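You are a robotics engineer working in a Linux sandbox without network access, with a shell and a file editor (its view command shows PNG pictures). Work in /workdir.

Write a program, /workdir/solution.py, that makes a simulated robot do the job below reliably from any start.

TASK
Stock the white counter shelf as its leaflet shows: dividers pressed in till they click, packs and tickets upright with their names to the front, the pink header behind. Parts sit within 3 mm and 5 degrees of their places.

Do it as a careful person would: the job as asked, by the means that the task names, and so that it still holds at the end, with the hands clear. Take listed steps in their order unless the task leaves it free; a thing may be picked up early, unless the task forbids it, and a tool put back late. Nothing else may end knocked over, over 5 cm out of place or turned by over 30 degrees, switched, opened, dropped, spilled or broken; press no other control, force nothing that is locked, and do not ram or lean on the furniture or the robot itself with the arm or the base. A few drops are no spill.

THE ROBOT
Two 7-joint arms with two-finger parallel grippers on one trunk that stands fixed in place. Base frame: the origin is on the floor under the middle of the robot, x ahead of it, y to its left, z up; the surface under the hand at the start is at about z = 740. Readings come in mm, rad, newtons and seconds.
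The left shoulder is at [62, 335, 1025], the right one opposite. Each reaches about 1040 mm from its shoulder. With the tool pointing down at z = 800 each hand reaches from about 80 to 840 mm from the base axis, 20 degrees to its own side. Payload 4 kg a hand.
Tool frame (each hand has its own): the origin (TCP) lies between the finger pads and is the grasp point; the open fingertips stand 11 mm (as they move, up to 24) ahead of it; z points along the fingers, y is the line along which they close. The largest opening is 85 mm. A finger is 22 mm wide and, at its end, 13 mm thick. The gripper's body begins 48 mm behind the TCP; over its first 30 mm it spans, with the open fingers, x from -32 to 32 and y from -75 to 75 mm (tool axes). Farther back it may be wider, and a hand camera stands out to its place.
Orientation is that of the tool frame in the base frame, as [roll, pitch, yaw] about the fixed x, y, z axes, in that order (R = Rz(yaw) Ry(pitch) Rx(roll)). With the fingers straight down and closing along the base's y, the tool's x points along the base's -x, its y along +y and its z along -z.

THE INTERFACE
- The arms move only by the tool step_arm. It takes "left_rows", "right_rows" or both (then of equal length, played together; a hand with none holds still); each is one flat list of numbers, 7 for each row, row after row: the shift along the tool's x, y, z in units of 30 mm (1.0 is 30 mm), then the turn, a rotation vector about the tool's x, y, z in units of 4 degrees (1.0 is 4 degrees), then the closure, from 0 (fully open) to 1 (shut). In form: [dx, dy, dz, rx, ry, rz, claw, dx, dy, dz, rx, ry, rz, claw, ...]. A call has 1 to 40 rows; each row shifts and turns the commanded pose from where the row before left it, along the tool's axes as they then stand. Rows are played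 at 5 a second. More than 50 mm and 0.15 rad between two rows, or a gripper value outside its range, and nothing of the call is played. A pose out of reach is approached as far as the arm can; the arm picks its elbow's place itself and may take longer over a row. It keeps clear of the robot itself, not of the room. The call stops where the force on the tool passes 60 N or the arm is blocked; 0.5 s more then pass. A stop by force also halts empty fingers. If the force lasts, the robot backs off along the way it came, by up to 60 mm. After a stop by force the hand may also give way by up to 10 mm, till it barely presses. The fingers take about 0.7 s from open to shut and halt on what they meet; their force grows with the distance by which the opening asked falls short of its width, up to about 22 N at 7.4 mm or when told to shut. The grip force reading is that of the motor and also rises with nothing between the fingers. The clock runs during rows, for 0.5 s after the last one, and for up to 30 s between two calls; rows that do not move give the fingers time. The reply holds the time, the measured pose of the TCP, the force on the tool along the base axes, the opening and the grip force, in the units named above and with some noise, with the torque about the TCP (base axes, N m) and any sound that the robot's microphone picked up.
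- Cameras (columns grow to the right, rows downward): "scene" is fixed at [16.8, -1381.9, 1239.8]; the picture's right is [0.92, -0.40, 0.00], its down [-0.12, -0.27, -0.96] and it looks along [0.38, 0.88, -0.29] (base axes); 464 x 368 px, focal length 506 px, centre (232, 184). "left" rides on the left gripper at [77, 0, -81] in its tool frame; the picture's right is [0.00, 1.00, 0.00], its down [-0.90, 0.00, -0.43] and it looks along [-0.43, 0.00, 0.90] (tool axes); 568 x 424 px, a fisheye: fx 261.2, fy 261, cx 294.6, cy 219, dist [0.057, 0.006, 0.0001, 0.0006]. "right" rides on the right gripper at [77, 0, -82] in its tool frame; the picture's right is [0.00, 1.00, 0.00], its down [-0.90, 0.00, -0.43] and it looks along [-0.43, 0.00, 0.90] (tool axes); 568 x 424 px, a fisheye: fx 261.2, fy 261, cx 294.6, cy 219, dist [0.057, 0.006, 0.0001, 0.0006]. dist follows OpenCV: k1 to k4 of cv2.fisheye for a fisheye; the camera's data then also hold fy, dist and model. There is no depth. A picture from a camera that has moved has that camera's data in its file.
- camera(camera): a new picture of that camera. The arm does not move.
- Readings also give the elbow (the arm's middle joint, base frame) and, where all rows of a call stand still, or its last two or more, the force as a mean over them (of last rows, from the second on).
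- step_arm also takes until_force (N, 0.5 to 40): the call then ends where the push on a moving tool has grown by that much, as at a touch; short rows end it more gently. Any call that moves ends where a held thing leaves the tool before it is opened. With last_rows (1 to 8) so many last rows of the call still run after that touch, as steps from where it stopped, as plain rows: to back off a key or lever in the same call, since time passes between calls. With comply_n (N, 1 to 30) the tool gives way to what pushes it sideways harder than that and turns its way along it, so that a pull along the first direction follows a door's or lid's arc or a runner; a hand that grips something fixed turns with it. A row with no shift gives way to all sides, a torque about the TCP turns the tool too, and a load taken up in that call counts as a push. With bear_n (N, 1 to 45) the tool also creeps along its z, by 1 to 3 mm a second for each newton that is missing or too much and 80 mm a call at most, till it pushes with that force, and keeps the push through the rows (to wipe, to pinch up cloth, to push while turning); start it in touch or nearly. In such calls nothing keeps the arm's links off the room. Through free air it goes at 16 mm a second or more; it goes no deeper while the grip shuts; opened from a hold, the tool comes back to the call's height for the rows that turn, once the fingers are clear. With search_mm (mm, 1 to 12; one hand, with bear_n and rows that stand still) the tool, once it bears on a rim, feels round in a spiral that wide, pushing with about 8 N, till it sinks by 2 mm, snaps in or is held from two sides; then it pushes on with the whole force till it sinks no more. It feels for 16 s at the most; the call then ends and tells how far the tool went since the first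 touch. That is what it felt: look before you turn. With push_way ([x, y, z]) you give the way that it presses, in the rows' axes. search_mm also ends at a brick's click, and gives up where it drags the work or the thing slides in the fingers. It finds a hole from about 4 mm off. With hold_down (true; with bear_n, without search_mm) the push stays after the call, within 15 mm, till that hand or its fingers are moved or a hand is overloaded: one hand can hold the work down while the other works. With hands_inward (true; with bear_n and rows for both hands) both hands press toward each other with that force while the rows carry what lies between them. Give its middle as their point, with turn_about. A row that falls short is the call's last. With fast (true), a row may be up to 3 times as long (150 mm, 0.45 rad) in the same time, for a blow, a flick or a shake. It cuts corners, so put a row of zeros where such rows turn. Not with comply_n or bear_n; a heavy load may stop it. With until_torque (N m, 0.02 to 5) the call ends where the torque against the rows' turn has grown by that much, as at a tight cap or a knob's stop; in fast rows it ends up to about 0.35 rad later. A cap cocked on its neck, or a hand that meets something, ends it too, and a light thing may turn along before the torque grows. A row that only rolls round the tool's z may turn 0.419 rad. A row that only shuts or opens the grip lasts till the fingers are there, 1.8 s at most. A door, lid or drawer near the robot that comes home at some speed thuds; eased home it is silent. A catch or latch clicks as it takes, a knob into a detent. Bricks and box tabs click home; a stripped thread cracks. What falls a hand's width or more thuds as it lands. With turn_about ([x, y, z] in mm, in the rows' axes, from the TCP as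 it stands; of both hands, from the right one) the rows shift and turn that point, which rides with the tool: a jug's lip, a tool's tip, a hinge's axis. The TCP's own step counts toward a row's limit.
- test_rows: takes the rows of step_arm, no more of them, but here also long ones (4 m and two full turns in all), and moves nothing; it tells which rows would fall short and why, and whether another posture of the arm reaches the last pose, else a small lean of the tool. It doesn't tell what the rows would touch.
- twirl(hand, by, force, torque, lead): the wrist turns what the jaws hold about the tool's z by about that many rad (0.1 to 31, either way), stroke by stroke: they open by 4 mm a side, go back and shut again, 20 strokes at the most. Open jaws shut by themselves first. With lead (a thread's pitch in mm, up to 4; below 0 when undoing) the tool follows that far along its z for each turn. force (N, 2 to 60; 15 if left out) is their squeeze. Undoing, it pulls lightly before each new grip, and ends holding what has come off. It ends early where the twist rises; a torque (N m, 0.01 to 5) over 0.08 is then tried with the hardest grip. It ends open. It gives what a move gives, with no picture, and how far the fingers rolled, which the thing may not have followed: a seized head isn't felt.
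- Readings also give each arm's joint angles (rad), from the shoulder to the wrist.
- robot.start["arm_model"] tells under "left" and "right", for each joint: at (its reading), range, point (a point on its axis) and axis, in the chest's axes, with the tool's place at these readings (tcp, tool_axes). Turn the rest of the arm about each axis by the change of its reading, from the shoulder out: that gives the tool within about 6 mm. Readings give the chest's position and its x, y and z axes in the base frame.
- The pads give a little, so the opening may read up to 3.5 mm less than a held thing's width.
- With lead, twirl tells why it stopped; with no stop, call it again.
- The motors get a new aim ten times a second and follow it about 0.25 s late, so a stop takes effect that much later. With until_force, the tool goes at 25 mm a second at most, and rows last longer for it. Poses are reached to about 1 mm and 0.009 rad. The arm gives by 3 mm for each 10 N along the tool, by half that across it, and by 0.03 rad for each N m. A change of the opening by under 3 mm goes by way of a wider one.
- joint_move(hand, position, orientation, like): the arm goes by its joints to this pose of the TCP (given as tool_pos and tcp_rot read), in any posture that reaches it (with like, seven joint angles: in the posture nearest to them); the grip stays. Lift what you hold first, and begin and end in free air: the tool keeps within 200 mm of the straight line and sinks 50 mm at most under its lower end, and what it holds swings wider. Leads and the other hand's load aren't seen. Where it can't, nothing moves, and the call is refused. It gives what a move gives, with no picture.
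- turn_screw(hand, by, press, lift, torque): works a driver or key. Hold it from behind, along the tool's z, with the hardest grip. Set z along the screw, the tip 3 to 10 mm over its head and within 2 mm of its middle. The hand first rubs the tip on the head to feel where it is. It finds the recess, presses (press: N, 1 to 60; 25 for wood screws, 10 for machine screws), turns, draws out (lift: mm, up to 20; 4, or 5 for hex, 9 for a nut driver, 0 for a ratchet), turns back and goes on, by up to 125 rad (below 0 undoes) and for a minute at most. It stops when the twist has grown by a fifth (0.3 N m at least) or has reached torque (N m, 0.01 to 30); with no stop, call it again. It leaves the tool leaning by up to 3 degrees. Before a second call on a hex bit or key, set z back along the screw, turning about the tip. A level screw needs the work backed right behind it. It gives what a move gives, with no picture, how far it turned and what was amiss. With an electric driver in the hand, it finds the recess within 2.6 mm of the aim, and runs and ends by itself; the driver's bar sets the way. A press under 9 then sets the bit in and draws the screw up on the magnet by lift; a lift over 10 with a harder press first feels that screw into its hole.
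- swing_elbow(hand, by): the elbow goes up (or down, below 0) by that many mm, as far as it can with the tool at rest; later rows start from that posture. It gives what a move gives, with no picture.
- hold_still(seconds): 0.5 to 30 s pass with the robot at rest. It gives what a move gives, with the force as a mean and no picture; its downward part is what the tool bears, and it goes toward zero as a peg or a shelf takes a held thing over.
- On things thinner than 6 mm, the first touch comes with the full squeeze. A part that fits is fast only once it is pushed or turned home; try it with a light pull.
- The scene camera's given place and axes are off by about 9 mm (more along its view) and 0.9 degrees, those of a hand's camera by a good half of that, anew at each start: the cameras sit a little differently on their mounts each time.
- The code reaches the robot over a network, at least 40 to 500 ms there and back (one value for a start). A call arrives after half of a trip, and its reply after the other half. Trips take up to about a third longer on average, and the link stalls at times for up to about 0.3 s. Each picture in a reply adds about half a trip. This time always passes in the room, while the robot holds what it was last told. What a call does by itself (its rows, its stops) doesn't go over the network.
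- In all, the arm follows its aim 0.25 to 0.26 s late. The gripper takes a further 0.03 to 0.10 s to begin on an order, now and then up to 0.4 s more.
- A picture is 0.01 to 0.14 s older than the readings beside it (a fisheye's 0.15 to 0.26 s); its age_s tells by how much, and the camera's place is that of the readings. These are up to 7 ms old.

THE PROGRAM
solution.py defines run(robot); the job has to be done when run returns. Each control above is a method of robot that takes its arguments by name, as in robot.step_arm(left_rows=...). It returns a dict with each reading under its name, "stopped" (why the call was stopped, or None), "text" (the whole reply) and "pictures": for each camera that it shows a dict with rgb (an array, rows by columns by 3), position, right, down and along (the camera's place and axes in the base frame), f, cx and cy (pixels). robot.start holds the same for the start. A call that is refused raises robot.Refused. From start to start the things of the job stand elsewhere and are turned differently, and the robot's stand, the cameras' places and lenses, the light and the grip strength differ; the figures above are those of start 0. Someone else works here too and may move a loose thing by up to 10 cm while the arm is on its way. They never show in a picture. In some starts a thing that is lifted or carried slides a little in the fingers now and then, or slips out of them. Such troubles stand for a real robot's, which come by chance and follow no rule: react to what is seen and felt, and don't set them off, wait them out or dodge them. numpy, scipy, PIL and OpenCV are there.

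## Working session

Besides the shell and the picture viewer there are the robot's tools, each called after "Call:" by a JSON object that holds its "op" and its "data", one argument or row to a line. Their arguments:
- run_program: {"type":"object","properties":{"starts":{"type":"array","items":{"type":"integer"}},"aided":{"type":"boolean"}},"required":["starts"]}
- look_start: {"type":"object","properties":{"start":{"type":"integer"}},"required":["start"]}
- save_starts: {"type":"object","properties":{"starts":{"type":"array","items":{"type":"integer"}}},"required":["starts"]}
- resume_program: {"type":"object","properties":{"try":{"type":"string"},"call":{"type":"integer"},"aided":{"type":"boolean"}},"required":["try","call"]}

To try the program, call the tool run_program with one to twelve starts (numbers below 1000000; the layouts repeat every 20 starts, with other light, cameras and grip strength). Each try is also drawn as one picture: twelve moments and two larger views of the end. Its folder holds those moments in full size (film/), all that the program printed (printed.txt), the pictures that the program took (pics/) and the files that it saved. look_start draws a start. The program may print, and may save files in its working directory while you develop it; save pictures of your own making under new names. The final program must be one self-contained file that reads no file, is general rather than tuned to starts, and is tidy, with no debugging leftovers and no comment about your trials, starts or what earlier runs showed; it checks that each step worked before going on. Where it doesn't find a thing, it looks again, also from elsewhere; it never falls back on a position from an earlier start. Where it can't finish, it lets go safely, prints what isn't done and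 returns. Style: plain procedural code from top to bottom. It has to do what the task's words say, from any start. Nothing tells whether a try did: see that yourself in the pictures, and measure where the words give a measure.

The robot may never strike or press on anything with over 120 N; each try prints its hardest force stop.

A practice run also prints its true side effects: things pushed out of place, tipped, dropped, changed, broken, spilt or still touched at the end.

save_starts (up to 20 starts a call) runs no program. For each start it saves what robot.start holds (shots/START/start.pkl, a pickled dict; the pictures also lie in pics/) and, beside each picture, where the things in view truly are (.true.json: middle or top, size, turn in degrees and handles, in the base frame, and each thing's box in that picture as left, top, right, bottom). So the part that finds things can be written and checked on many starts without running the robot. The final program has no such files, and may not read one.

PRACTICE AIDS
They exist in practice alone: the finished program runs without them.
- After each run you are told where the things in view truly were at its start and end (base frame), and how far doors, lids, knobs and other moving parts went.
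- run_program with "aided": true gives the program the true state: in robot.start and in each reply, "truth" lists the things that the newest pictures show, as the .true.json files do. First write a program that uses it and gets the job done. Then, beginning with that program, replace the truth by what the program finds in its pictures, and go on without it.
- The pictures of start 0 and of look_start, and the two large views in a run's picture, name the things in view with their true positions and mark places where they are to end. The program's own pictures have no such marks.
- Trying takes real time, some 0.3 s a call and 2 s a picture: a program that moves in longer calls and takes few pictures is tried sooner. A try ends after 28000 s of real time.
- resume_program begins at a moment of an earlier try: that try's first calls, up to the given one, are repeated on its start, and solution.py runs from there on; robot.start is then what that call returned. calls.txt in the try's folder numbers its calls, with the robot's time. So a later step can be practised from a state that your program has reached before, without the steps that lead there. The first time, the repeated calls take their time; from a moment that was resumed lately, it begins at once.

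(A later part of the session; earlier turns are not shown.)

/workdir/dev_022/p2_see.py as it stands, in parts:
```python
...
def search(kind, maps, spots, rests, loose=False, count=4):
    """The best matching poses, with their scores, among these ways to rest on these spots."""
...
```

Call:
{"op": "run_program", "data": {
  "starts": [5,13,14,17,2,8,18,15],
  "aided": true
}}

```text
start 5: the program ran to its end; ended at 2132 s after 791 calls; force stops 0; side effects: none; picture: runs/022_start5/film.png
truly, at the start (base frame, mm): counter shelf middle [589.0, -113.0, 785.0], turned -88.0 degrees; white travel pack middle [656.0, 323.0, 776.0], turned -101.0 degrees; white travel pack middle [515.0, -385.0, 776.0], turned -116.0 degrees; white lane ticket middle [387.0, 48.0, 766.0], turned -90.0 degrees; yellow travel pack middle [625.0, -417.0, 776.0], turned 84.0 degrees; yellow travel pack middle [530.0, 180.0, 776.0], turned -84.0 degrees; yellow lane ticket middle [387.0, 198.0, 766.0], turned -90.0 degrees; blue travel pack middle [519.0, -493.0, 776.0], turned 164.0 degrees; blue travel pack middle [680.0, 202.0, 776.0], turned -114.0 degrees; blue lane ticket middle [387.0, -27.0, 766.0], turned -90.0 degrees; black travel pack middle [450.0, 307.0, 776.0], turned -152.0 degrees; black travel pack middle [717.0, -404.0, 776.0], turned -65.0 degrees; black lane ticket middle [387.0, 123.0, 766.0], turned -90.0 degrees; pink header board middle [392.0, -425.0, 779.0], turned -90.0 degrees; lane divider middle [394.0, -163.0, 766.0], turned -85.0 degrees; lane divider middle [425.0, -207.0, 766.0], turned -96.0 degrees
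truly, at the end (base frame, mm): counter shelf middle [589.0, -113.0, 785.0], turned -88.0 degrees; white travel pack middle [557.0, 30.0, 796.0], turned -88.0 degrees; white travel pack middle [615.0, 32.0, 796.0], turned -88.0 degrees; white lane ticket middle [511.0, 27.0, 769.0], turned -88.0 degrees; yellow travel pack middle [618.0, -68.0, 796.0], turned -87.0 degrees; yellow travel pack middle [560.0, -66.0, 796.0], turned -88.0 degrees; yellow lane ticket middle [515.0, -68.0, 769.0], turned -88.0 degrees; blue travel pack middle [623.0, -160.0, 796.0], turned -88.0 degrees; blue travel pack middle [567.0, -163.0, 796.0], turned -88.0 degrees; blue lane ticket middle [518.0, -165.0, 769.0], turned -88.0 degrees; black travel pack middle [569.0, -256.0, 796.0], turned -87.0 degrees; black travel pack middle [627.0, -256.0, 796.0], turned -88.0 degrees; black lane ticket middle [523.0, -260.0, 769.0], turned -87.0 degrees; pink header board middle [659.0, -110.0, 846.0], turned 92.0 degrees; lane divider middle [591.0, -113.0, 777.0], turned -88.0 degrees; lane divider middle [595.0, -209.0, 778.0], turned -88.0 degrees
truly, parts that move: pink tray right front ear turns from 90 (shut) to 0 (open) degrees: 0 at the start, 0 to 0 on the way, 0 at the end
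Trying again: practice drop.
Trying again: practice drop.
Trying again: practice drop.
Trying again: practice drop.
Trying again: the black ticket is not where it was.
Trying again: practice drop.
Trying again: practice drop.
The shelf is stocked.

start 13: the program ran to its end; ended at 1586 s after 506 calls; force stops 0; side effects: none; picture: runs/022_start13/film.png
truly, at the start (base frame, mm): counter shelf middle [519.0, -164.0, 785.0], turned -93.0 degrees; white travel pack middle [487.0, 229.0, 776.0], turned 176.0 degrees; white travel pack middle [407.0, -430.0, 776.0], turned -37.0 degrees; white lane ticket middle [287.0, -2.0, 766.0], turned -90.0 degrees; yellow travel pack middle [549.0, -523.0, 776.0], turned 3.0 degrees; yellow travel pack middle [383.0, 137.0, 776.0], turned -92.0 degrees; yellow lane ticket middle [287.0, 148.0, 766.0], turned -90.0 degrees; blue travel pack middle [434.0, -541.0, 776.0], turned -111.0 degrees; blue travel pack middle [526.0, 127.0, 776.0], turned -66.0 degrees; blue lane ticket middle [287.0, -77.0, 766.0], turned -90.0 degrees; black travel pack middle [367.0, 251.0, 776.0], turned 72.0 degrees; black travel pack middle [502.0, -429.0, 776.0], turned -89.0 degrees; black lane ticket middle [287.0, 73.0, 766.0], turned -90.0 degrees; pink header board middle [292.0, -475.0, 779.0], turned -90.0 degrees; lane divider middle [293.0, -157.0, 766.0], turned -86.0 degrees; lane divider middle [339.0, -232.0, 766.0], turned -78.0 degrees
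truly, at the end (base frame, mm): counter shelf middle [519.0, -164.0, 785.0], turned -93.0 degrees; white travel pack middle [500.0, -18.0, 796.0], turned -93.0 degrees; white travel pack middle [558.0, -22.0, 796.0], turned -93.0 degrees; white lane ticket middle [455.0, -16.0, 769.0], turned -93.0 degrees; yellow travel pack middle [494.0, -114.0, 796.0], turned -93.0 degrees; yellow travel pack middle [553.0, -118.0, 796.0], turned -93.0 degrees; yellow lane ticket middle [449.0, -112.0, 769.0], turned -94.0 degrees; blue travel pack middle [547.0, -214.0, 796.0], turned -93.0 degrees; blue travel pack middle [489.0, -209.0, 796.0], turned -93.0 degrees; blue lane ticket middle [444.0, -208.0, 769.0], turned -94.0 degrees; black travel pack middle [483.0, -306.0, 796.0], turned -93.0 degrees; black travel pack middle [542.0, -309.0, 796.0], turned -93.0 degrees; black lane ticket middle [438.0, -304.0, 769.0], turned -93.0 degrees; pink header board middle [589.0, -167.0, 846.0], turned 87.0 degrees; lane divider middle [521.0, -164.0, 777.0], turned -93.0 degrees; lane divider middle [515.0, -260.0, 777.0], turned -93.0 degrees
Trying again: practice drop.
Trying again: practice drop.
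Trying again: practice drop.
The shelf is stocked.

start 14: the program ran to its end; ended at 2214 s after 840 calls; force stops 0; side effects: none; picture: runs/022_start14/film.png
truly, at the start (base frame, mm): counter shelf middle [623.0, -103.0, 785.0], turned -90.0 degrees; white travel pack middle [760.0, 236.0, 776.0], turned -87.0 degrees; white travel pack middle [488.0, -345.0, 776.0], turned -107.0 degrees; white lane ticket middle [387.0, 48.0, 766.0], turned -90.0 degrees; yellow travel pack middle [712.0, -377.0, 776.0], turned 55.0 degrees; yellow travel pack middle [465.0, 132.0, 776.0], turned -77.0 degrees; yellow lane ticket middle [387.0, 198.0, 766.0], turned -90.0 degrees; blue travel pack middle [512.0, -477.0, 776.0], turned -8.0 degrees; blue travel pack middle [586.0, 195.0, 776.0], turned -124.0 degrees; blue lane ticket middle [387.0, -27.0, 766.0], turned -90.0 degrees; black travel pack middle [482.0, 297.0, 776.0], turned 87.0 degrees; black travel pack middle [620.0, -375.0, 776.0], turned 90.0 degrees; black lane ticket middle [387.0, 123.0, 766.0], turned -90.0 degrees; pink header board middle [392.0, -425.0, 779.0], turned -90.0 degrees; lane divider middle [420.0, -157.0, 766.0], turned -87.0 degrees; lane divider middle [450.0, -95.0, 766.0], turned -74.0 degrees
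truly, at the end (base frame, mm): counter shelf middle [623.0, -103.0, 785.0], turned -90.0 degrees; white travel pack middle [596.0, 41.0, 796.0], turned -90.0 degrees; white travel pack middle [655.0, 41.0, 796.0], turned -89.0 degrees; white lane ticket middle [551.0, 42.0, 769.0], turned 90.0 degrees; yellow travel pack middle [596.0, -57.0, 796.0], turned -90.0 degrees; yellow travel pack middle [655.0, -55.0, 796.0], turned -90.0 degrees; yellow lane ticket middle [551.0, -55.0, 769.0], turned -90.0 degrees; blue travel pack middle [656.0, -151.0, 796.0], turned -90.0 degrees; blue travel pack middle [598.0, -151.0, 796.0], turned -90.0 degrees; blue lane ticket middle [551.0, -151.0, 769.0], turned -89.0 degrees; black travel pack middle [598.0, -246.0, 796.0], turned -90.0 degrees; black travel pack middle [656.0, -246.0, 796.0], turned -90.0 degrees; black lane ticket middle [551.0, -247.0, 769.0], turned -90.0 degrees; pink header board middle [694.0, -103.0, 846.0], turned 90.0 degrees; lane divider middle [626.0, -199.0, 777.0], turned -90.0 degrees; lane divider middle [625.0, -103.0, 777.0], turned -90.0 degrees
Trying again: practice drop.
Trying again: practice drop.
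Trying again: practice drop.
Trying again: practice drop.
Trying again: practice drop.
Trying again: practice drop.
Trying again: practice drop.
Trying again: practice drop.
The shelf is stocked.

start 17: the program ran to its end; ended at 2061 s after 660 calls; force stops 0; side effects: none; picture: runs/022_start17/film.png
truly, at the start (base frame, mm): counter shelf middle [568.0, -106.0, 785.0], turned -93.0 degrees; white travel pack middle [703.0, 263.0, 776.0], turned -110.0 degrees; white travel pack middle [437.0, -378.0, 776.0], turned -122.0 degrees; white lane ticket middle [337.0, 48.0, 766.0], turned -90.0 degrees; yellow travel pack middle [681.0, -480.0, 776.0], turned 80.0 degrees; yellow travel pack middle [427.0, 153.0, 776.0], turned -101.0 degrees; yellow lane ticket middle [337.0, 198.0, 766.0], turned -90.0 degrees; blue travel pack middle [518.0, -497.0, 776.0], turned -52.0 degrees; blue travel pack middle [584.0, 198.0, 776.0], turned -117.0 degrees; blue lane ticket middle [337.0, -27.0, 766.0], turned -90.0 degrees; black travel pack middle [438.0, 275.0, 776.0], turned 109.0 degrees; black travel pack middle [584.0, -362.0, 776.0], turned 6.0 degrees; black lane ticket middle [337.0, 123.0, 766.0], turned -90.0 degrees; pink header board middle [342.0, -425.0, 779.0], turned -90.0 degrees; lane divider middle [360.0, -108.0, 766.0], turned -105.0 degrees; lane divider middle [343.0, -188.0, 766.0], turned -99.0 degrees
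truly, at the end (base frame, mm): counter shelf middle [568.0, -106.0, 785.0], turned -93.0 degrees; white travel pack middle [547.0, 38.0, 796.0], turned -93.0 degrees; white travel pack middle [605.0, 36.0, 796.0], turned -93.0 degrees; white lane ticket middle [503.0, 42.0, 769.0], turned -93.0 degrees; yellow travel pack middle [543.0, -59.0, 796.0], turned -93.0 degrees; yellow travel pack middle [601.0, -60.0, 796.0], turned -93.0 degrees; yellow lane ticket middle [498.0, -54.0, 769.0], turned -93.0 degrees; blue travel pack middle [596.0, -156.0, 796.0], turned -93.0 degrees; blue travel pack middle [538.0, -152.0, 796.0], turned -93.0 degrees; blue lane ticket middle [493.0, -150.0, 769.0], turned -93.0 degrees; black travel pack middle [532.0, -249.0, 796.0], turned -93.0 degrees; black travel pack middle [591.0, -253.0, 796.0], turned -93.0 degrees; black lane ticket middle [488.0, -247.0, 769.0], turned -93.0 degrees; pink header board middle [638.0, -109.0, 846.0], turned -93.0 degrees; lane divider middle [565.0, -202.0, 777.0], turned -93.0 degrees; lane divider middle [570.0, -106.0, 777.0], turned -93.0 degrees
Trying again: practice drop.
Trying again: practice drop.
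Trying again: practice drop.
Trying again: no hand can take the blue pack.
The shelf is stocked.

start 2: the program ran to its end; ended at 2277 s after 869 calls; force stops 0; side effects: none; picture: runs/022_start2/film.png
truly, at the start (base frame, mm): counter shelf middle [497.0, -57.0, 785.0], turned -82.0 degrees; white travel pack middle [630.0, 287.0, 776.0], turned -151.0 degrees; white travel pack middle [414.0, -338.0, 776.0], turned -90.0 degrees; white lane ticket middle [287.0, 98.0, 766.0], turned -90.0 degrees; yellow travel pack middle [565.0, -460.0, 776.0], turned 3.0 degrees; yellow travel pack middle [421.0, 239.0, 776.0], turned 44.0 degrees; yellow lane ticket middle [287.0, 248.0, 766.0], turned -90.0 degrees; blue travel pack middle [435.0, -452.0, 776.0], turned 20.0 degrees; blue travel pack middle [536.0, 217.0, 776.0], turned -100.0 degrees; blue lane ticket middle [287.0, 23.0, 766.0], turned -90.0 degrees; black travel pack middle [385.0, 355.0, 776.0], turned -124.0 degrees; black travel pack middle [575.0, -364.0, 776.0], turned -66.0 degrees; black lane ticket middle [287.0, 173.0, 766.0], turned -90.0 degrees; pink header board middle [292.0, -375.0, 779.0], turned -90.0 degrees; lane divider middle [294.0, -80.0, 766.0], turned -117.0 degrees; lane divider middle [303.0, -149.0, 766.0], turned -88.0 degrees
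truly, at the end (base frame, mm): counter shelf middle [497.0, -57.0, 785.0], turned -82.0 degrees; white travel pack middle [450.0, 82.0, 796.0], turned -82.0 degrees; white travel pack middle [508.0, 90.0, 796.0], turned -81.0 degrees; white lane ticket middle [405.0, 76.0, 769.0], turned -82.0 degrees; yellow travel pack middle [466.0, -14.0, 796.0], turned -82.0 degrees; yellow travel pack middle [522.0, -6.0, 796.0], turned -82.0 degrees; yellow lane ticket middle [419.0, -20.0, 769.0], turned -82.0 degrees; blue travel pack middle [536.0, -99.0, 796.0], turned -82.0 degrees; blue travel pack middle [477.0, -109.0, 796.0], turned -82.0 degrees; blue lane ticket middle [433.0, -115.0, 769.0], turned -82.0 degrees; black travel pack middle [492.0, -203.0, 796.0], turned -82.0 degrees; black travel pack middle [549.0, -194.0, 796.0], turned -81.0 degrees; black lane ticket middle [447.0, -209.0, 769.0], turned -82.0 degrees; pink header board middle [567.0, -47.0, 846.0], turned -82.0 degrees; lane divider middle [499.0, -57.0, 777.0], turned -82.0 degrees; lane divider middle [513.0, -152.0, 777.0], turned -82.0 degrees
Trying again: practice drop.
Trying again: practice drop.
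Trying again: practice drop.
Trying again: the pink header did not go in.
Trying again: the pink header did not go in.
The shelf is stocked.

start 8: the program ran to its end; ended at 2366 s after 804 calls; force stops 0; side effects: none; picture: runs/022_start8/film.png
truly, at the start (base frame, mm): counter shelf middle [560.0, -108.0, 785.0], turned -93.0 degrees; white travel pack middle [601.0, 321.0, 776.0], turned -124.0 degrees; white travel pack middle [484.0, -373.0, 776.0], turned -82.0 degrees; white lane ticket middle [337.0, 48.0, 766.0], turned -90.0 degrees; yellow travel pack middle [605.0, -502.0, 776.0], turned 59.0 degrees; yellow travel pack middle [476.0, 155.0, 776.0], turned 162.0 degrees; yellow lane ticket middle [337.0, 198.0, 766.0], turned -90.0 degrees; blue travel pack middle [444.0, -467.0, 776.0], turned 165.0 degrees; blue travel pack middle [589.0, 200.0, 776.0], turned 87.0 degrees; blue lane ticket middle [337.0, -27.0, 766.0], turned -90.0 degrees; black travel pack middle [442.0, 309.0, 776.0], turned 101.0 degrees; black travel pack middle [613.0, -370.0, 776.0], turned -89.0 degrees; black lane ticket middle [337.0, 123.0, 766.0], turned -90.0 degrees; pink header board middle [342.0, -425.0, 779.0], turned -90.0 degrees; lane divider middle [366.0, -96.0, 766.0], turned -79.0 degrees; lane divider middle [363.0, -154.0, 766.0], turned -99.0 degrees
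truly, at the end (base frame, mm): counter shelf middle [560.0, -108.0, 785.0], turned -93.0 degrees; white travel pack middle [540.0, 36.0, 796.0], turned -93.0 degrees; white travel pack middle [597.0, 35.0, 796.0], turned -93.0 degrees; white lane ticket middle [494.0, 39.0, 769.0], turned -93.0 degrees; yellow travel pack middle [534.0, -61.0, 796.0], turned -93.0 degrees; yellow travel pack middle [592.0, -63.0, 796.0], turned -93.0 degrees; yellow lane ticket middle [490.0, -57.0, 769.0], turned -92.0 degrees; blue travel pack middle [589.0, -157.0, 796.0], turned -93.0 degrees; blue travel pack middle [530.0, -155.0, 796.0], turned -93.0 degrees; blue lane ticket middle [485.0, -153.0, 769.0], turned -92.0 degrees; black travel pack middle [525.0, -252.0, 796.0], turned -93.0 degrees; black travel pack middle [585.0, -253.0, 796.0], turned -93.0 degrees; black lane ticket middle [481.0, -249.0, 769.0], turned -93.0 degrees; pink header board middle [630.0, -111.0, 846.0], turned -93.0 degrees; lane divider middle [566.0, -12.0, 777.0], turned -93.0 degrees; lane divider middle [557.0, -204.0, 777.0], turned -93.0 degrees
Trying again: the part slipped out of the fingers.
Trying again: practice drop.
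Trying again: practice drop.
Trying again: the black pack is not where it was.
Trying again: practice drop.
Trying again: practice drop.
Trying again: the part slipped out of the fingers.
Trying again: the part slipped out of the fingers.
Trying again: practice drop.
Trying again: practice drop.
Trying again: practice drop.
Trying again: practice drop.
Trying again: the part slipped out of the fingers.
The shelf is stocked.

start 18: the program ran to its end; ended at 2023 s after 674 calls; force stops 0; side effects: none; picture: runs/022_start18/film.png
truly, at the start (base frame, mm): counter shelf middle [513.0, -107.0, 785.0], turned -90.0 degrees; white travel pack middle [503.0, 298.0, 776.0], turned -56.0 degrees; white travel pack middle [411.0, -387.0, 776.0], turned -87.0 degrees; white lane ticket middle [287.0, 48.0, 766.0], turned -90.0 degrees; yellow travel pack middle [585.0, -503.0, 776.0], turned -161.0 degrees; yellow travel pack middle [384.0, 151.0, 776.0], turned 141.0 degrees; yellow lane ticket middle [287.0, 198.0, 766.0], turned -90.0 degrees; blue travel pack middle [479.0, -500.0, 776.0], turned -89.0 degrees; blue travel pack middle [503.0, 158.0, 776.0], turned -101.0 degrees; blue lane ticket middle [287.0, -27.0, 766.0], turned -90.0 degrees; black travel pack middle [361.0, 273.0, 776.0], turned 83.0 degrees; black travel pack middle [603.0, -399.0, 776.0], turned -71.0 degrees; black lane ticket middle [287.0, 123.0, 766.0], turned -90.0 degrees; pink header board middle [292.0, -425.0, 779.0], turned -90.0 degrees; lane divider middle [311.0, -131.0, 766.0], turned -52.0 degrees; lane divider middle [286.0, -207.0, 766.0], turned -94.0 degrees
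truly, at the end (base frame, mm): counter shelf middle [513.0, -107.0, 785.0], turned -90.0 degrees; white travel pack middle [485.0, 36.0, 796.0], turned -90.0 degrees; white travel pack middle [542.0, 38.0, 796.0], turned -89.0 degrees; white lane ticket middle [440.0, 37.0, 769.0], turned -89.0 degrees; yellow travel pack middle [485.0, -59.0, 796.0], turned -90.0 degrees; yellow travel pack middle [542.0, -59.0, 796.0], turned -90.0 degrees; yellow lane ticket middle [440.0, -60.0, 769.0], turned -90.0 degrees; blue travel pack middle [544.0, -155.0, 796.0], turned -90.0 degrees; blue travel pack middle [487.0, -155.0, 796.0], turned -90.0 degrees; blue lane ticket middle [441.0, -155.0, 769.0], turned -90.0 degrees; black travel pack middle [486.0, -250.0, 796.0], turned -89.0 degrees; black travel pack middle [545.0, -251.0, 796.0], turned -90.0 degrees; black lane ticket middle [442.0, -251.0, 769.0], turned -90.0 degrees; pink header board middle [583.0, -106.0, 846.0], turned -90.0 degrees; lane divider middle [516.0, -203.0, 777.0], turned -90.0 degrees; lane divider middle [515.0, -107.0, 777.0], turned -90.0 degrees
Trying again: practice drop.
Trying again: the part slipped out of the fingers.
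Trying again: practice drop.
Trying again: practice drop.
Trying again: the yellow ticket is not where it was.
Trying again: the yellow ticket is not where it was.
Trying again: the yellow ticket is not where it was.
Trying again: the yellow ticket is not where it was.
Trying again: the yellow ticket is not where it was.
Trying again: the yellow ticket is not where it was.
Trying again: practice drop.
Not done: yellow ticket

start 15: the program ran to its end; ended at 2944 s after 1063 calls; force stops 0; side effects: none; picture: runs/022_start15/film.png
truly, at the start (base frame, mm): counter shelf middle [490.0, -112.0, 785.0], turned -97.0 degrees; white travel pack middle [455.0, 324.0, 776.0], turned -55.0 degrees; white travel pack middle [411.0, -380.0, 776.0], turned -111.0 degrees; white lane ticket middle [287.0, 48.0, 766.0], turned -90.0 degrees; yellow travel pack middle [644.0, -423.0, 776.0], turned 72.0 degrees; yellow travel pack middle [408.0, 180.0, 776.0], turned -121.0 degrees; yellow lane ticket middle [287.0, 198.0, 766.0], turned -90.0 degrees; blue travel pack middle [528.0, -480.0, 776.0], turned -80.0 degrees; blue travel pack middle [545.0, 170.0, 776.0], turned 83.0 degrees; blue lane ticket middle [287.0, -27.0, 766.0], turned -90.0 degrees; black travel pack middle [370.0, 288.0, 776.0], turned 82.0 degrees; black travel pack middle [507.0, -375.0, 776.0], turned -82.0 degrees; black lane ticket middle [287.0, 123.0, 766.0], turned -90.0 degrees; pink header board middle [292.0, -425.0, 779.0], turned -90.0 degrees; lane divider middle [303.0, -110.0, 766.0], turned -96.0 degrees; lane divider middle [284.0, -173.0, 766.0], turned -95.0 degrees
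truly, at the end (base frame, mm): counter shelf middle [490.0, -112.0, 785.0], turned -97.0 degrees; white travel pack middle [481.0, 35.0, 796.0], turned -97.0 degrees; white travel pack middle [539.0, 26.0, 796.0], turned -97.0 degrees; white lane ticket middle [317.0, 67.0, 746.0], turned -89.0 degrees; yellow travel pack middle [468.0, -61.0, 796.0], turned -97.0 degrees; yellow travel pack middle [527.0, -68.0, 796.0], turned -97.0 degrees; yellow lane ticket middle [423.0, -56.0, 769.0], turned -97.0 degrees; blue travel pack middle [515.0, -163.0, 796.0], turned -97.0 degrees; blue travel pack middle [457.0, -157.0, 796.0], turned -97.0 degrees; blue lane ticket middle [311.0, -22.0, 747.0], turned -89.0 degrees; black travel pack middle [446.0, -252.0, 796.0], turned -97.0 degrees; black travel pack middle [503.0, -260.0, 796.0], turned -96.0 degrees; black lane ticket middle [400.0, -246.0, 769.0], turned -97.0 degrees; pink header board middle [559.0, -120.0, 846.0], turned -97.0 degrees; lane divider middle [492.0, -112.0, 777.0], turned -97.0 degrees; lane divider middle [480.0, -207.0, 777.0], turned -97.0 degrees
Trying again: practice drop.
Trying again: practice drop.
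Trying again: practice drop.
Trying again: the part slipped out of the fingers.
Trying again: practice drop.
Trying again: the part slipped out of the fingers.
Trying again: the part slipped out of the fingers.
Trying again: practice drop.
Trying again: practice drop.
Trying again: the fingers missed the blue ticket.
Trying again: the fingers missed the blue ticket.
Trying again: practice drop.
Trying again: the fingers missed the white ticket.
Trying again: the fingers missed the white ticket.
Trying again: practice drop.
Trying again: the fingers missed the blue ticket.
Trying again: the fingers missed the blue ticket.
Trying again: the fingers missed the blue ticket.
Trying again: the fingers missed the white ticket.
Trying again: the fingers missed the white ticket.
Trying again: the fingers missed the white ticket.
Trying again: practice drop.
Not done: blue ticket, white ticket
```

```bash
cd /workdir/tools; OMP_NUM_THREADS=1 python check.py 022 2>&1 | cut -c1-250; cat ev.py
```

```text
022_start2 16 things; worst 2.2 mm (yellow travel pack), 0.8 deg (white travel pack) 
022_start5 16 things; worst 4.1 mm (yellow travel pack), 0.7 deg (yellow travel pack) [('yellow travel pack', [4.0, -0.4, 0.0], np.float64(0.7), 0), ('blue travel pack', [0.9, 2.8, 0.0], np.float64(-0.3), 0)]
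022_start8 16 things; worst 2.4 mm (yellow travel pack), 0.6 deg (yellow lane ticket) 
022_start13 16 things; worst 1.4 mm (blue travel pack), 0.7 deg (yellow lane ticket) 
022_start14 16 things; worst 2.1 mm (yellow travel pack), 179.9 deg (white lane ticket) [('white lane ticket', [-1.0, 0.5, 0.0], np.float64(179.9), 0)]
022_start15 16 things; worst 164.4 mm (blue lane ticket), 109.0 deg (blue lane ticket) [('white lane ticket', [-12.1, -120.4, -23.0], np.float64(8.1), 105), ('blue lane ticket', [-115.0, -115.4, -22.0], np.float64(8.1), 109)]
022_start17 17 things; worst 2.4 mm (yellow travel pack), 0.1 deg (counter shelf) 
022_start18 16 things; worst 1.9 mm (yellow travel pack), 0.6 deg (white travel pack) 
rear u v, front u v, measured-true (front) u v
[ 0.25  0.22  0.25 -0.05 -0.25 -0.42] [1.04 0.66 1.09 1.07 1.13 0.68]
"""the notes round mishaps, without routine lines"""
import sys,re
run=sys.argv[1]; L=open(f'/workdir/runs/{run}/notes.txt').read().split('\n')
a=int(sys.argv[2]) if len(sys.argv)>2 else 0; b=int(sys.argv[3]) if len(sys.argv)>3 else 10**6
skip=sys.argv[4].split(',') if len(sys.argv)>4 else ['fits','shelf check','route','match','  then','neighbours []','   >>']
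for l in L:
    m=re.match(r'\[(\d+)\] (.*)',l)
    if not m: print(l[:200]); continue
    if a<=int(m[1])<=b and not m[2].startswith(tuple(skip)): print(l[:190])
```

```bash
cd /workdir; grep -n "white ticket" runs/022_start14/notes.txt | cut -c1-230
```

```text
223:[615] hover white ticket [-0.61, -0.5, 0.0] 0.1 1.0 0.75 T[-0.6, 0.0, 0.0] y-0 t0
224:[619] closed white ticket right [-0.52, 0.09, -0.6] 56.0 [-0.5, -0.4, 1.9]
225:[619] route white ticket [407.26, 43.14] 62.0 46.0 46.0
226:[619] PRACTICE DROP white ticket 25 [550.86, 40.54, 804.0]
228:[621] DROPPED white ticket [551.52, 39.71, 798.71] 0.0 NOW [526.0, 43.0, 741.0] yaw -90.0 tilt 90
230:[632] match white ticket False [535.35, 52.14, 758.0] -0.05 0.0 0.5 0.09 [0.75, 0.68, 0.03, 0.53]
231:[632] match white ticket True [526.81, 42.84, 743.09] 88.2 95.08 0.94 0.94 [2.56, 3.32, 0.71, 3.21]
233:[632] again white ticket [526.81, 42.84, 743.09] 88.2 95.08 0.94 T[-0.2, -2.0, 1.0] y2 t90
234:[641] dragged white ticket [-33.99, 21.08, 0.0] [0.09, 0.06, -3.22] [-34.5, 20.8, 0.2] [0.7, -0.8, 2.7] NOW [498.0, 62.0, 741.0] yaw -91.0 tilt 90
236:[651] match white ticket False [497.51, 57.31, 758.0] -54.77 0.0 0.44 0.14 [1.19, 1.39, 0.52, 1.4]
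237:[651] match white ticket True [497.46, 61.54, 742.0] -145.27 90.4 0.96 0.94 [2.74, 3.17, 2.63, 3.34, 2.74, 3.17, 2.63, 3.34]
241:[651] again white ticket [497.46, 61.54, 742.0] -145.27 90.4 0.95 T[0.5, 1.0, 0.5] y54 t90
243:[655] hover white ticket [1.17, -0.02, 1.6] -0.0 0.79 0.97 T[-0.7, 1.0, -1.1] y54 t90
244:[658] closed white ticket left [0.19, -0.37, 0.64] 36.1 [-2.4, 1.5, 7.1]
245:[658] route white ticket [494.43, 61.66] 40.0 40.0 40.0
247:[668] closed white ticket right [0.1, 0.71, 0.25] 55.9 [2.2, -1.3, -0.3]
248:[675] route white ticket [508.41, -1.5] 40.0 46.0 46.0
249:[682] mouth white ticket 0 0 10.85 [0.05, 0.95, 10.84] [-0.4, -1.0, 0.7] T[-0.4, 2.1, 11.0] y-0 t0
254:[692] measure white ticket [-0.36, -0.13, -0.0] [-0.81, -0.0, -0.31] 0.47999998927116394 TRUE T[-1.5, 0.1, 0.0] y-0 t0
335:[835] measure white ticket [-0.63, 0.59, -0.0] [-0.06, -0.0, -0.66] 0.47999998927116394 TRUE T[-1.4, 0.5, 0.0] y-0 t0
```

```bash
cd /workdir; grep -h "measure .* ticket" runs/022_*/notes.txt | awk '{for(i=1;i<=NF;i++) if($i=="TRUE") printf "%s %.2f\n",$3,$(i-1)}' | sort | awk '{a[$1]=a[$1]" "$2} END{for(k in a) print k,a[k]}'; grep -h "measure pink" runs/022_*/notes.txt | awk '{for(i=1;i<=NF;i++) if($i=="TRUE") printf "%.2f ",$(i-1)}'; echo; grep -n "yellow pack\|blue pack" runs/022_start5/notes.txt | cut -c1-200
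```

```text
yellow  0.68 0.77 0.77 0.78 0.82 0.85 0.87 0.91 0.92 0.92 0.92 0.95 0.95 0.96 0.98
white  0.48 0.48 0.77 0.82 0.83 0.84 0.86 0.87 0.88 0.89 0.91 0.92 0.94 0.95
black  0.00 0.00 0.00 0.35 0.48 0.50 0.75 0.77 0.85 0.88 0.90 0.91 0.92 0.92 0.93 0.93 0.93 0.93 0.94 0.94 0.95
blue  0.00 0.58 0.61 0.72 0.75 0.80 0.88 0.89 0.90 0.90 0.91 0.91 0.91 0.94 0.96
0.94 0.32 0.93 0.95 0.69 0.91 0.96 0.85 0.88 0.92 0.58 0.97 0.97 0.92 0.64 0.95 0.94 
12:[61] match yellow pack False [528.76, 179.28, 775.75] -83.51 0.0 0.71 0.91 [2.54, 1.27, 2.54, 1.27]
13:[61] match yellow pack False [625.37, -417.81, 775.75] 83.51 0.0 0.87 0.75 [1.51, 1.85, 1.51, 1.85]
14:[61] match blue pack False [678.43, 201.6, 775.75] -113.33 0.0 0.82 0.95 [2.73, 1.55, 2.73, 1.55]
15:[61] match blue pack False [519.42, -493.75, 775.75] 163.86 0.0 0.82 0.92 [1.5, 2.7, 1.5, 2.69]
20:[61] match yellow pack False [503.31, 364.96, 775.75] 69.0 0.0 0.01 0.0 [0.01, 0.01, 0.01, 0.01]
21:[61] match yellow pack False [625.37, -417.8, 775.75] 83.5 0.0 0.87 0.74 [1.51, 1.84, 1.51, 1.85]
22:[61] match blue pack False [432.47, 327.84, 775.75] 28.05 0.0 0.0 0.05 [0.01, 0.11, -0.0, 0.11]
23:[61] match blue pack False [519.42, -493.75, 775.75] 163.86 0.0 0.82 0.91 [1.5, 2.69, 1.49, 2.69]
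97:[251] hover yellow pack [-0.72, 0.04, 0.0] 0.07 0.72 0.71 T[1.5, 0.4, 0.2] y0 t0
98:[257] closed yellow pack right [0.08, -0.25, -0.25] 43.6 [-0.3, 0.3, -0.2]
99:[257] PRACTICE SKEW yellow pack -3.0
100:[257] route yellow pack [488.24, -360.09] 40.0 46.0 46.0
104:[274] pushed yellow pack False [-0.08, -0.1, -1.56] T[3.6, -0.6, 0.2] y1 t0
107:[279] measure yellow pack [-0.67, -0.62, 0.0] [0.0, 0.0, -0.32] 0.51 TRUE T[3.4, -0.7, 0.2] y1 t0
108:[282] hover blue pack [-0.46, 0.54, 0.0] -0.05 0.89 0.75 T[1.1, -1.1, 0.2] y0 t0
109:[288] closed blue pack right [0.35, 0.42, 0.24] 43.7 [-0.3, 0.3, 1.3]
110:[288] PRACTICE SKEW blue pack -3.0
111:[288] route blue pack [488.24, -345.24] 40.0 40.0 40.0
114:[302] pushed blue pack False [0.28, -0.28, 0.32] T[3.5, 0.2, 0.2] y-0 t0
117:[307] measure blue pack [4.2, -0.54, 0.0] [0.0, 0.0, -0.33] 0.84 TRUE T[3.7, 0.0, 0.2] y-0 t0
118:[313] dragged blue pack [0.54, 4.82, 0.0] [0.86, -0.94, -0.48] [0.3, 4.6, 0.0] [-0.3, -1.2, 3.4] NOW [623.0, -161.0, 796.0] yaw -88.0 tilt 0
121:[318] measure blue pack [1.0, -0.09, 0.0] [0.0, 0.0, -0.0] 0.92 TRUE T[-0.2, 0.3, 0.2] y-0 t0
130:[352] hover yellow pack [0.25, 1.66, 0.0] 0.19 0.8 0.9 T[-0.8, -0.3, 0.2] y-1 t0
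131:[354] closed yellow pack right [-0.17, 0.72, -0.05] 43.9 [0.3, -1.2, 0.1]
132:[354] route yellow pack [459.35, 85.42] 40.0 46.0 46.0
134:[369] pushed yellow pack False [-0.48, -0.42, 0.3] T[-0.9, -0.7, 0.2] y-0 t0
137:[374] measure yellow pack [0.36, -0.61, 0.0] [0.0, 0.0, -0.45] 0.63 TRUE T[-1.2, -0.6, 0.2] y-0 t0
138:[378] hover blue pack [-0.03, 0.14, 0.0] -0.01 0.91 0.77 T[-1.0, 1.1, 0.2] y-1 t0
139:[381] closed blue pack left [-0.41, -0.4, 0.05] 43.9 [-0.4, -0.1, 0.0]
140:[381] route blue pack [678.99, 201.4] 40.0 40.0 40.0
142:[396] hover blue pack [-0.12, -0.1, -0.0] -0.02 0.87 0.8 T[-0.8, 0.3, 0.2] y-1 t0
143:[399] closed blue pack right [-0.1, -0.08, -0.35] 43.6 [-0.8, 0.0, 0.1]
144:[399] route blue pack [459.35, 85.42] 40.0 40.0 40.0
146:[411] pushed blue pack False [-0.23, 0.81, 0.8] T[-1.0, 1.2, 0.2] y-0 t0
149:[416] measure blue pack [-0.08, 1.03, 0.0] [0.0, 0.0, -0.07] 0.82 TRUE T[-1.0, 1.3, 0.2] y-1 t0
306:[786] measure yellow pack [-0.79, -0.75, 0.0] [0.0, 0.0, -0.2] 0.76 TRUE T[-1.0, -0.9, 0.2] y-1 t0
308:[786] measure blue pack [1.08, 1.53, 0.0] [0.0, 0.0, -0.9] 0.83 TRUE T[0.2, 1.8, 0.2] y-1 t0
314:[786] measure yellow pack [4.04, -0.77, 0.0] [0.0, 0.0, 0.23] 0.81 TRUE T[3.5, -1.0, 0.2] y0 t0
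317:[790] measure yellow pack [0.6, -0.26, 0.0] [0.0, 0.0, -0.4] 0.53 TRUE T[3.5, -0.4, 0.2] y1 t0
319:[790] measure blue pack [0.53, 0.29, 0.0] [0.0, 0.0, -0.34] 0.91 TRUE T[-0.3, 0.7, 0.2] y-0 t0
```

```bash
cd /workdir; grep -h "measure .* pack" runs/022_*/notes.txt | python -c "
import sys,re,ast,numpy as np
D={}
for l in sys.stdin:
    m=re.search(r'measure (\w+) pack (\[.*?\]) (\[.*?\]) (\S+) TRUE T(\[.*?\])',l)
    if m: D.setdefault(m[1],[]).append(np.r_[np.subtract(ast.literal_eval(m[2]),ast.literal_eval(m[5]))[:2],float(m[4]),ast.literal_eval(m[5])[:2]])
for k,v in D.items():
    v=np.array(v);print(k,len(v),v.mean(0).round(2),v.std(0).round(2),abs(v[:,:2]).max(0))
"
```

```text
white 33 [-0.02 -0.24  0.83 -0.15  0.07] [0.62 0.46 0.06 1.02 0.59] [1.56 1.01]
black 41 [-0.12 -0.27  0.68 -0.12  0.03] [1.18 0.64 0.15 1.12 0.9 ] [4.49 2.01]
blue 39 [ 0.16 -0.41  0.88 -0.04  0.36] [0.61 0.46 0.04 1.09 1.41] [1.2  1.14]
yellow 37 [-0.44 -0.14  0.77  0.75 -0.36] [0.97 0.48 0.09 1.29 0.84] [4.07 0.85]
```

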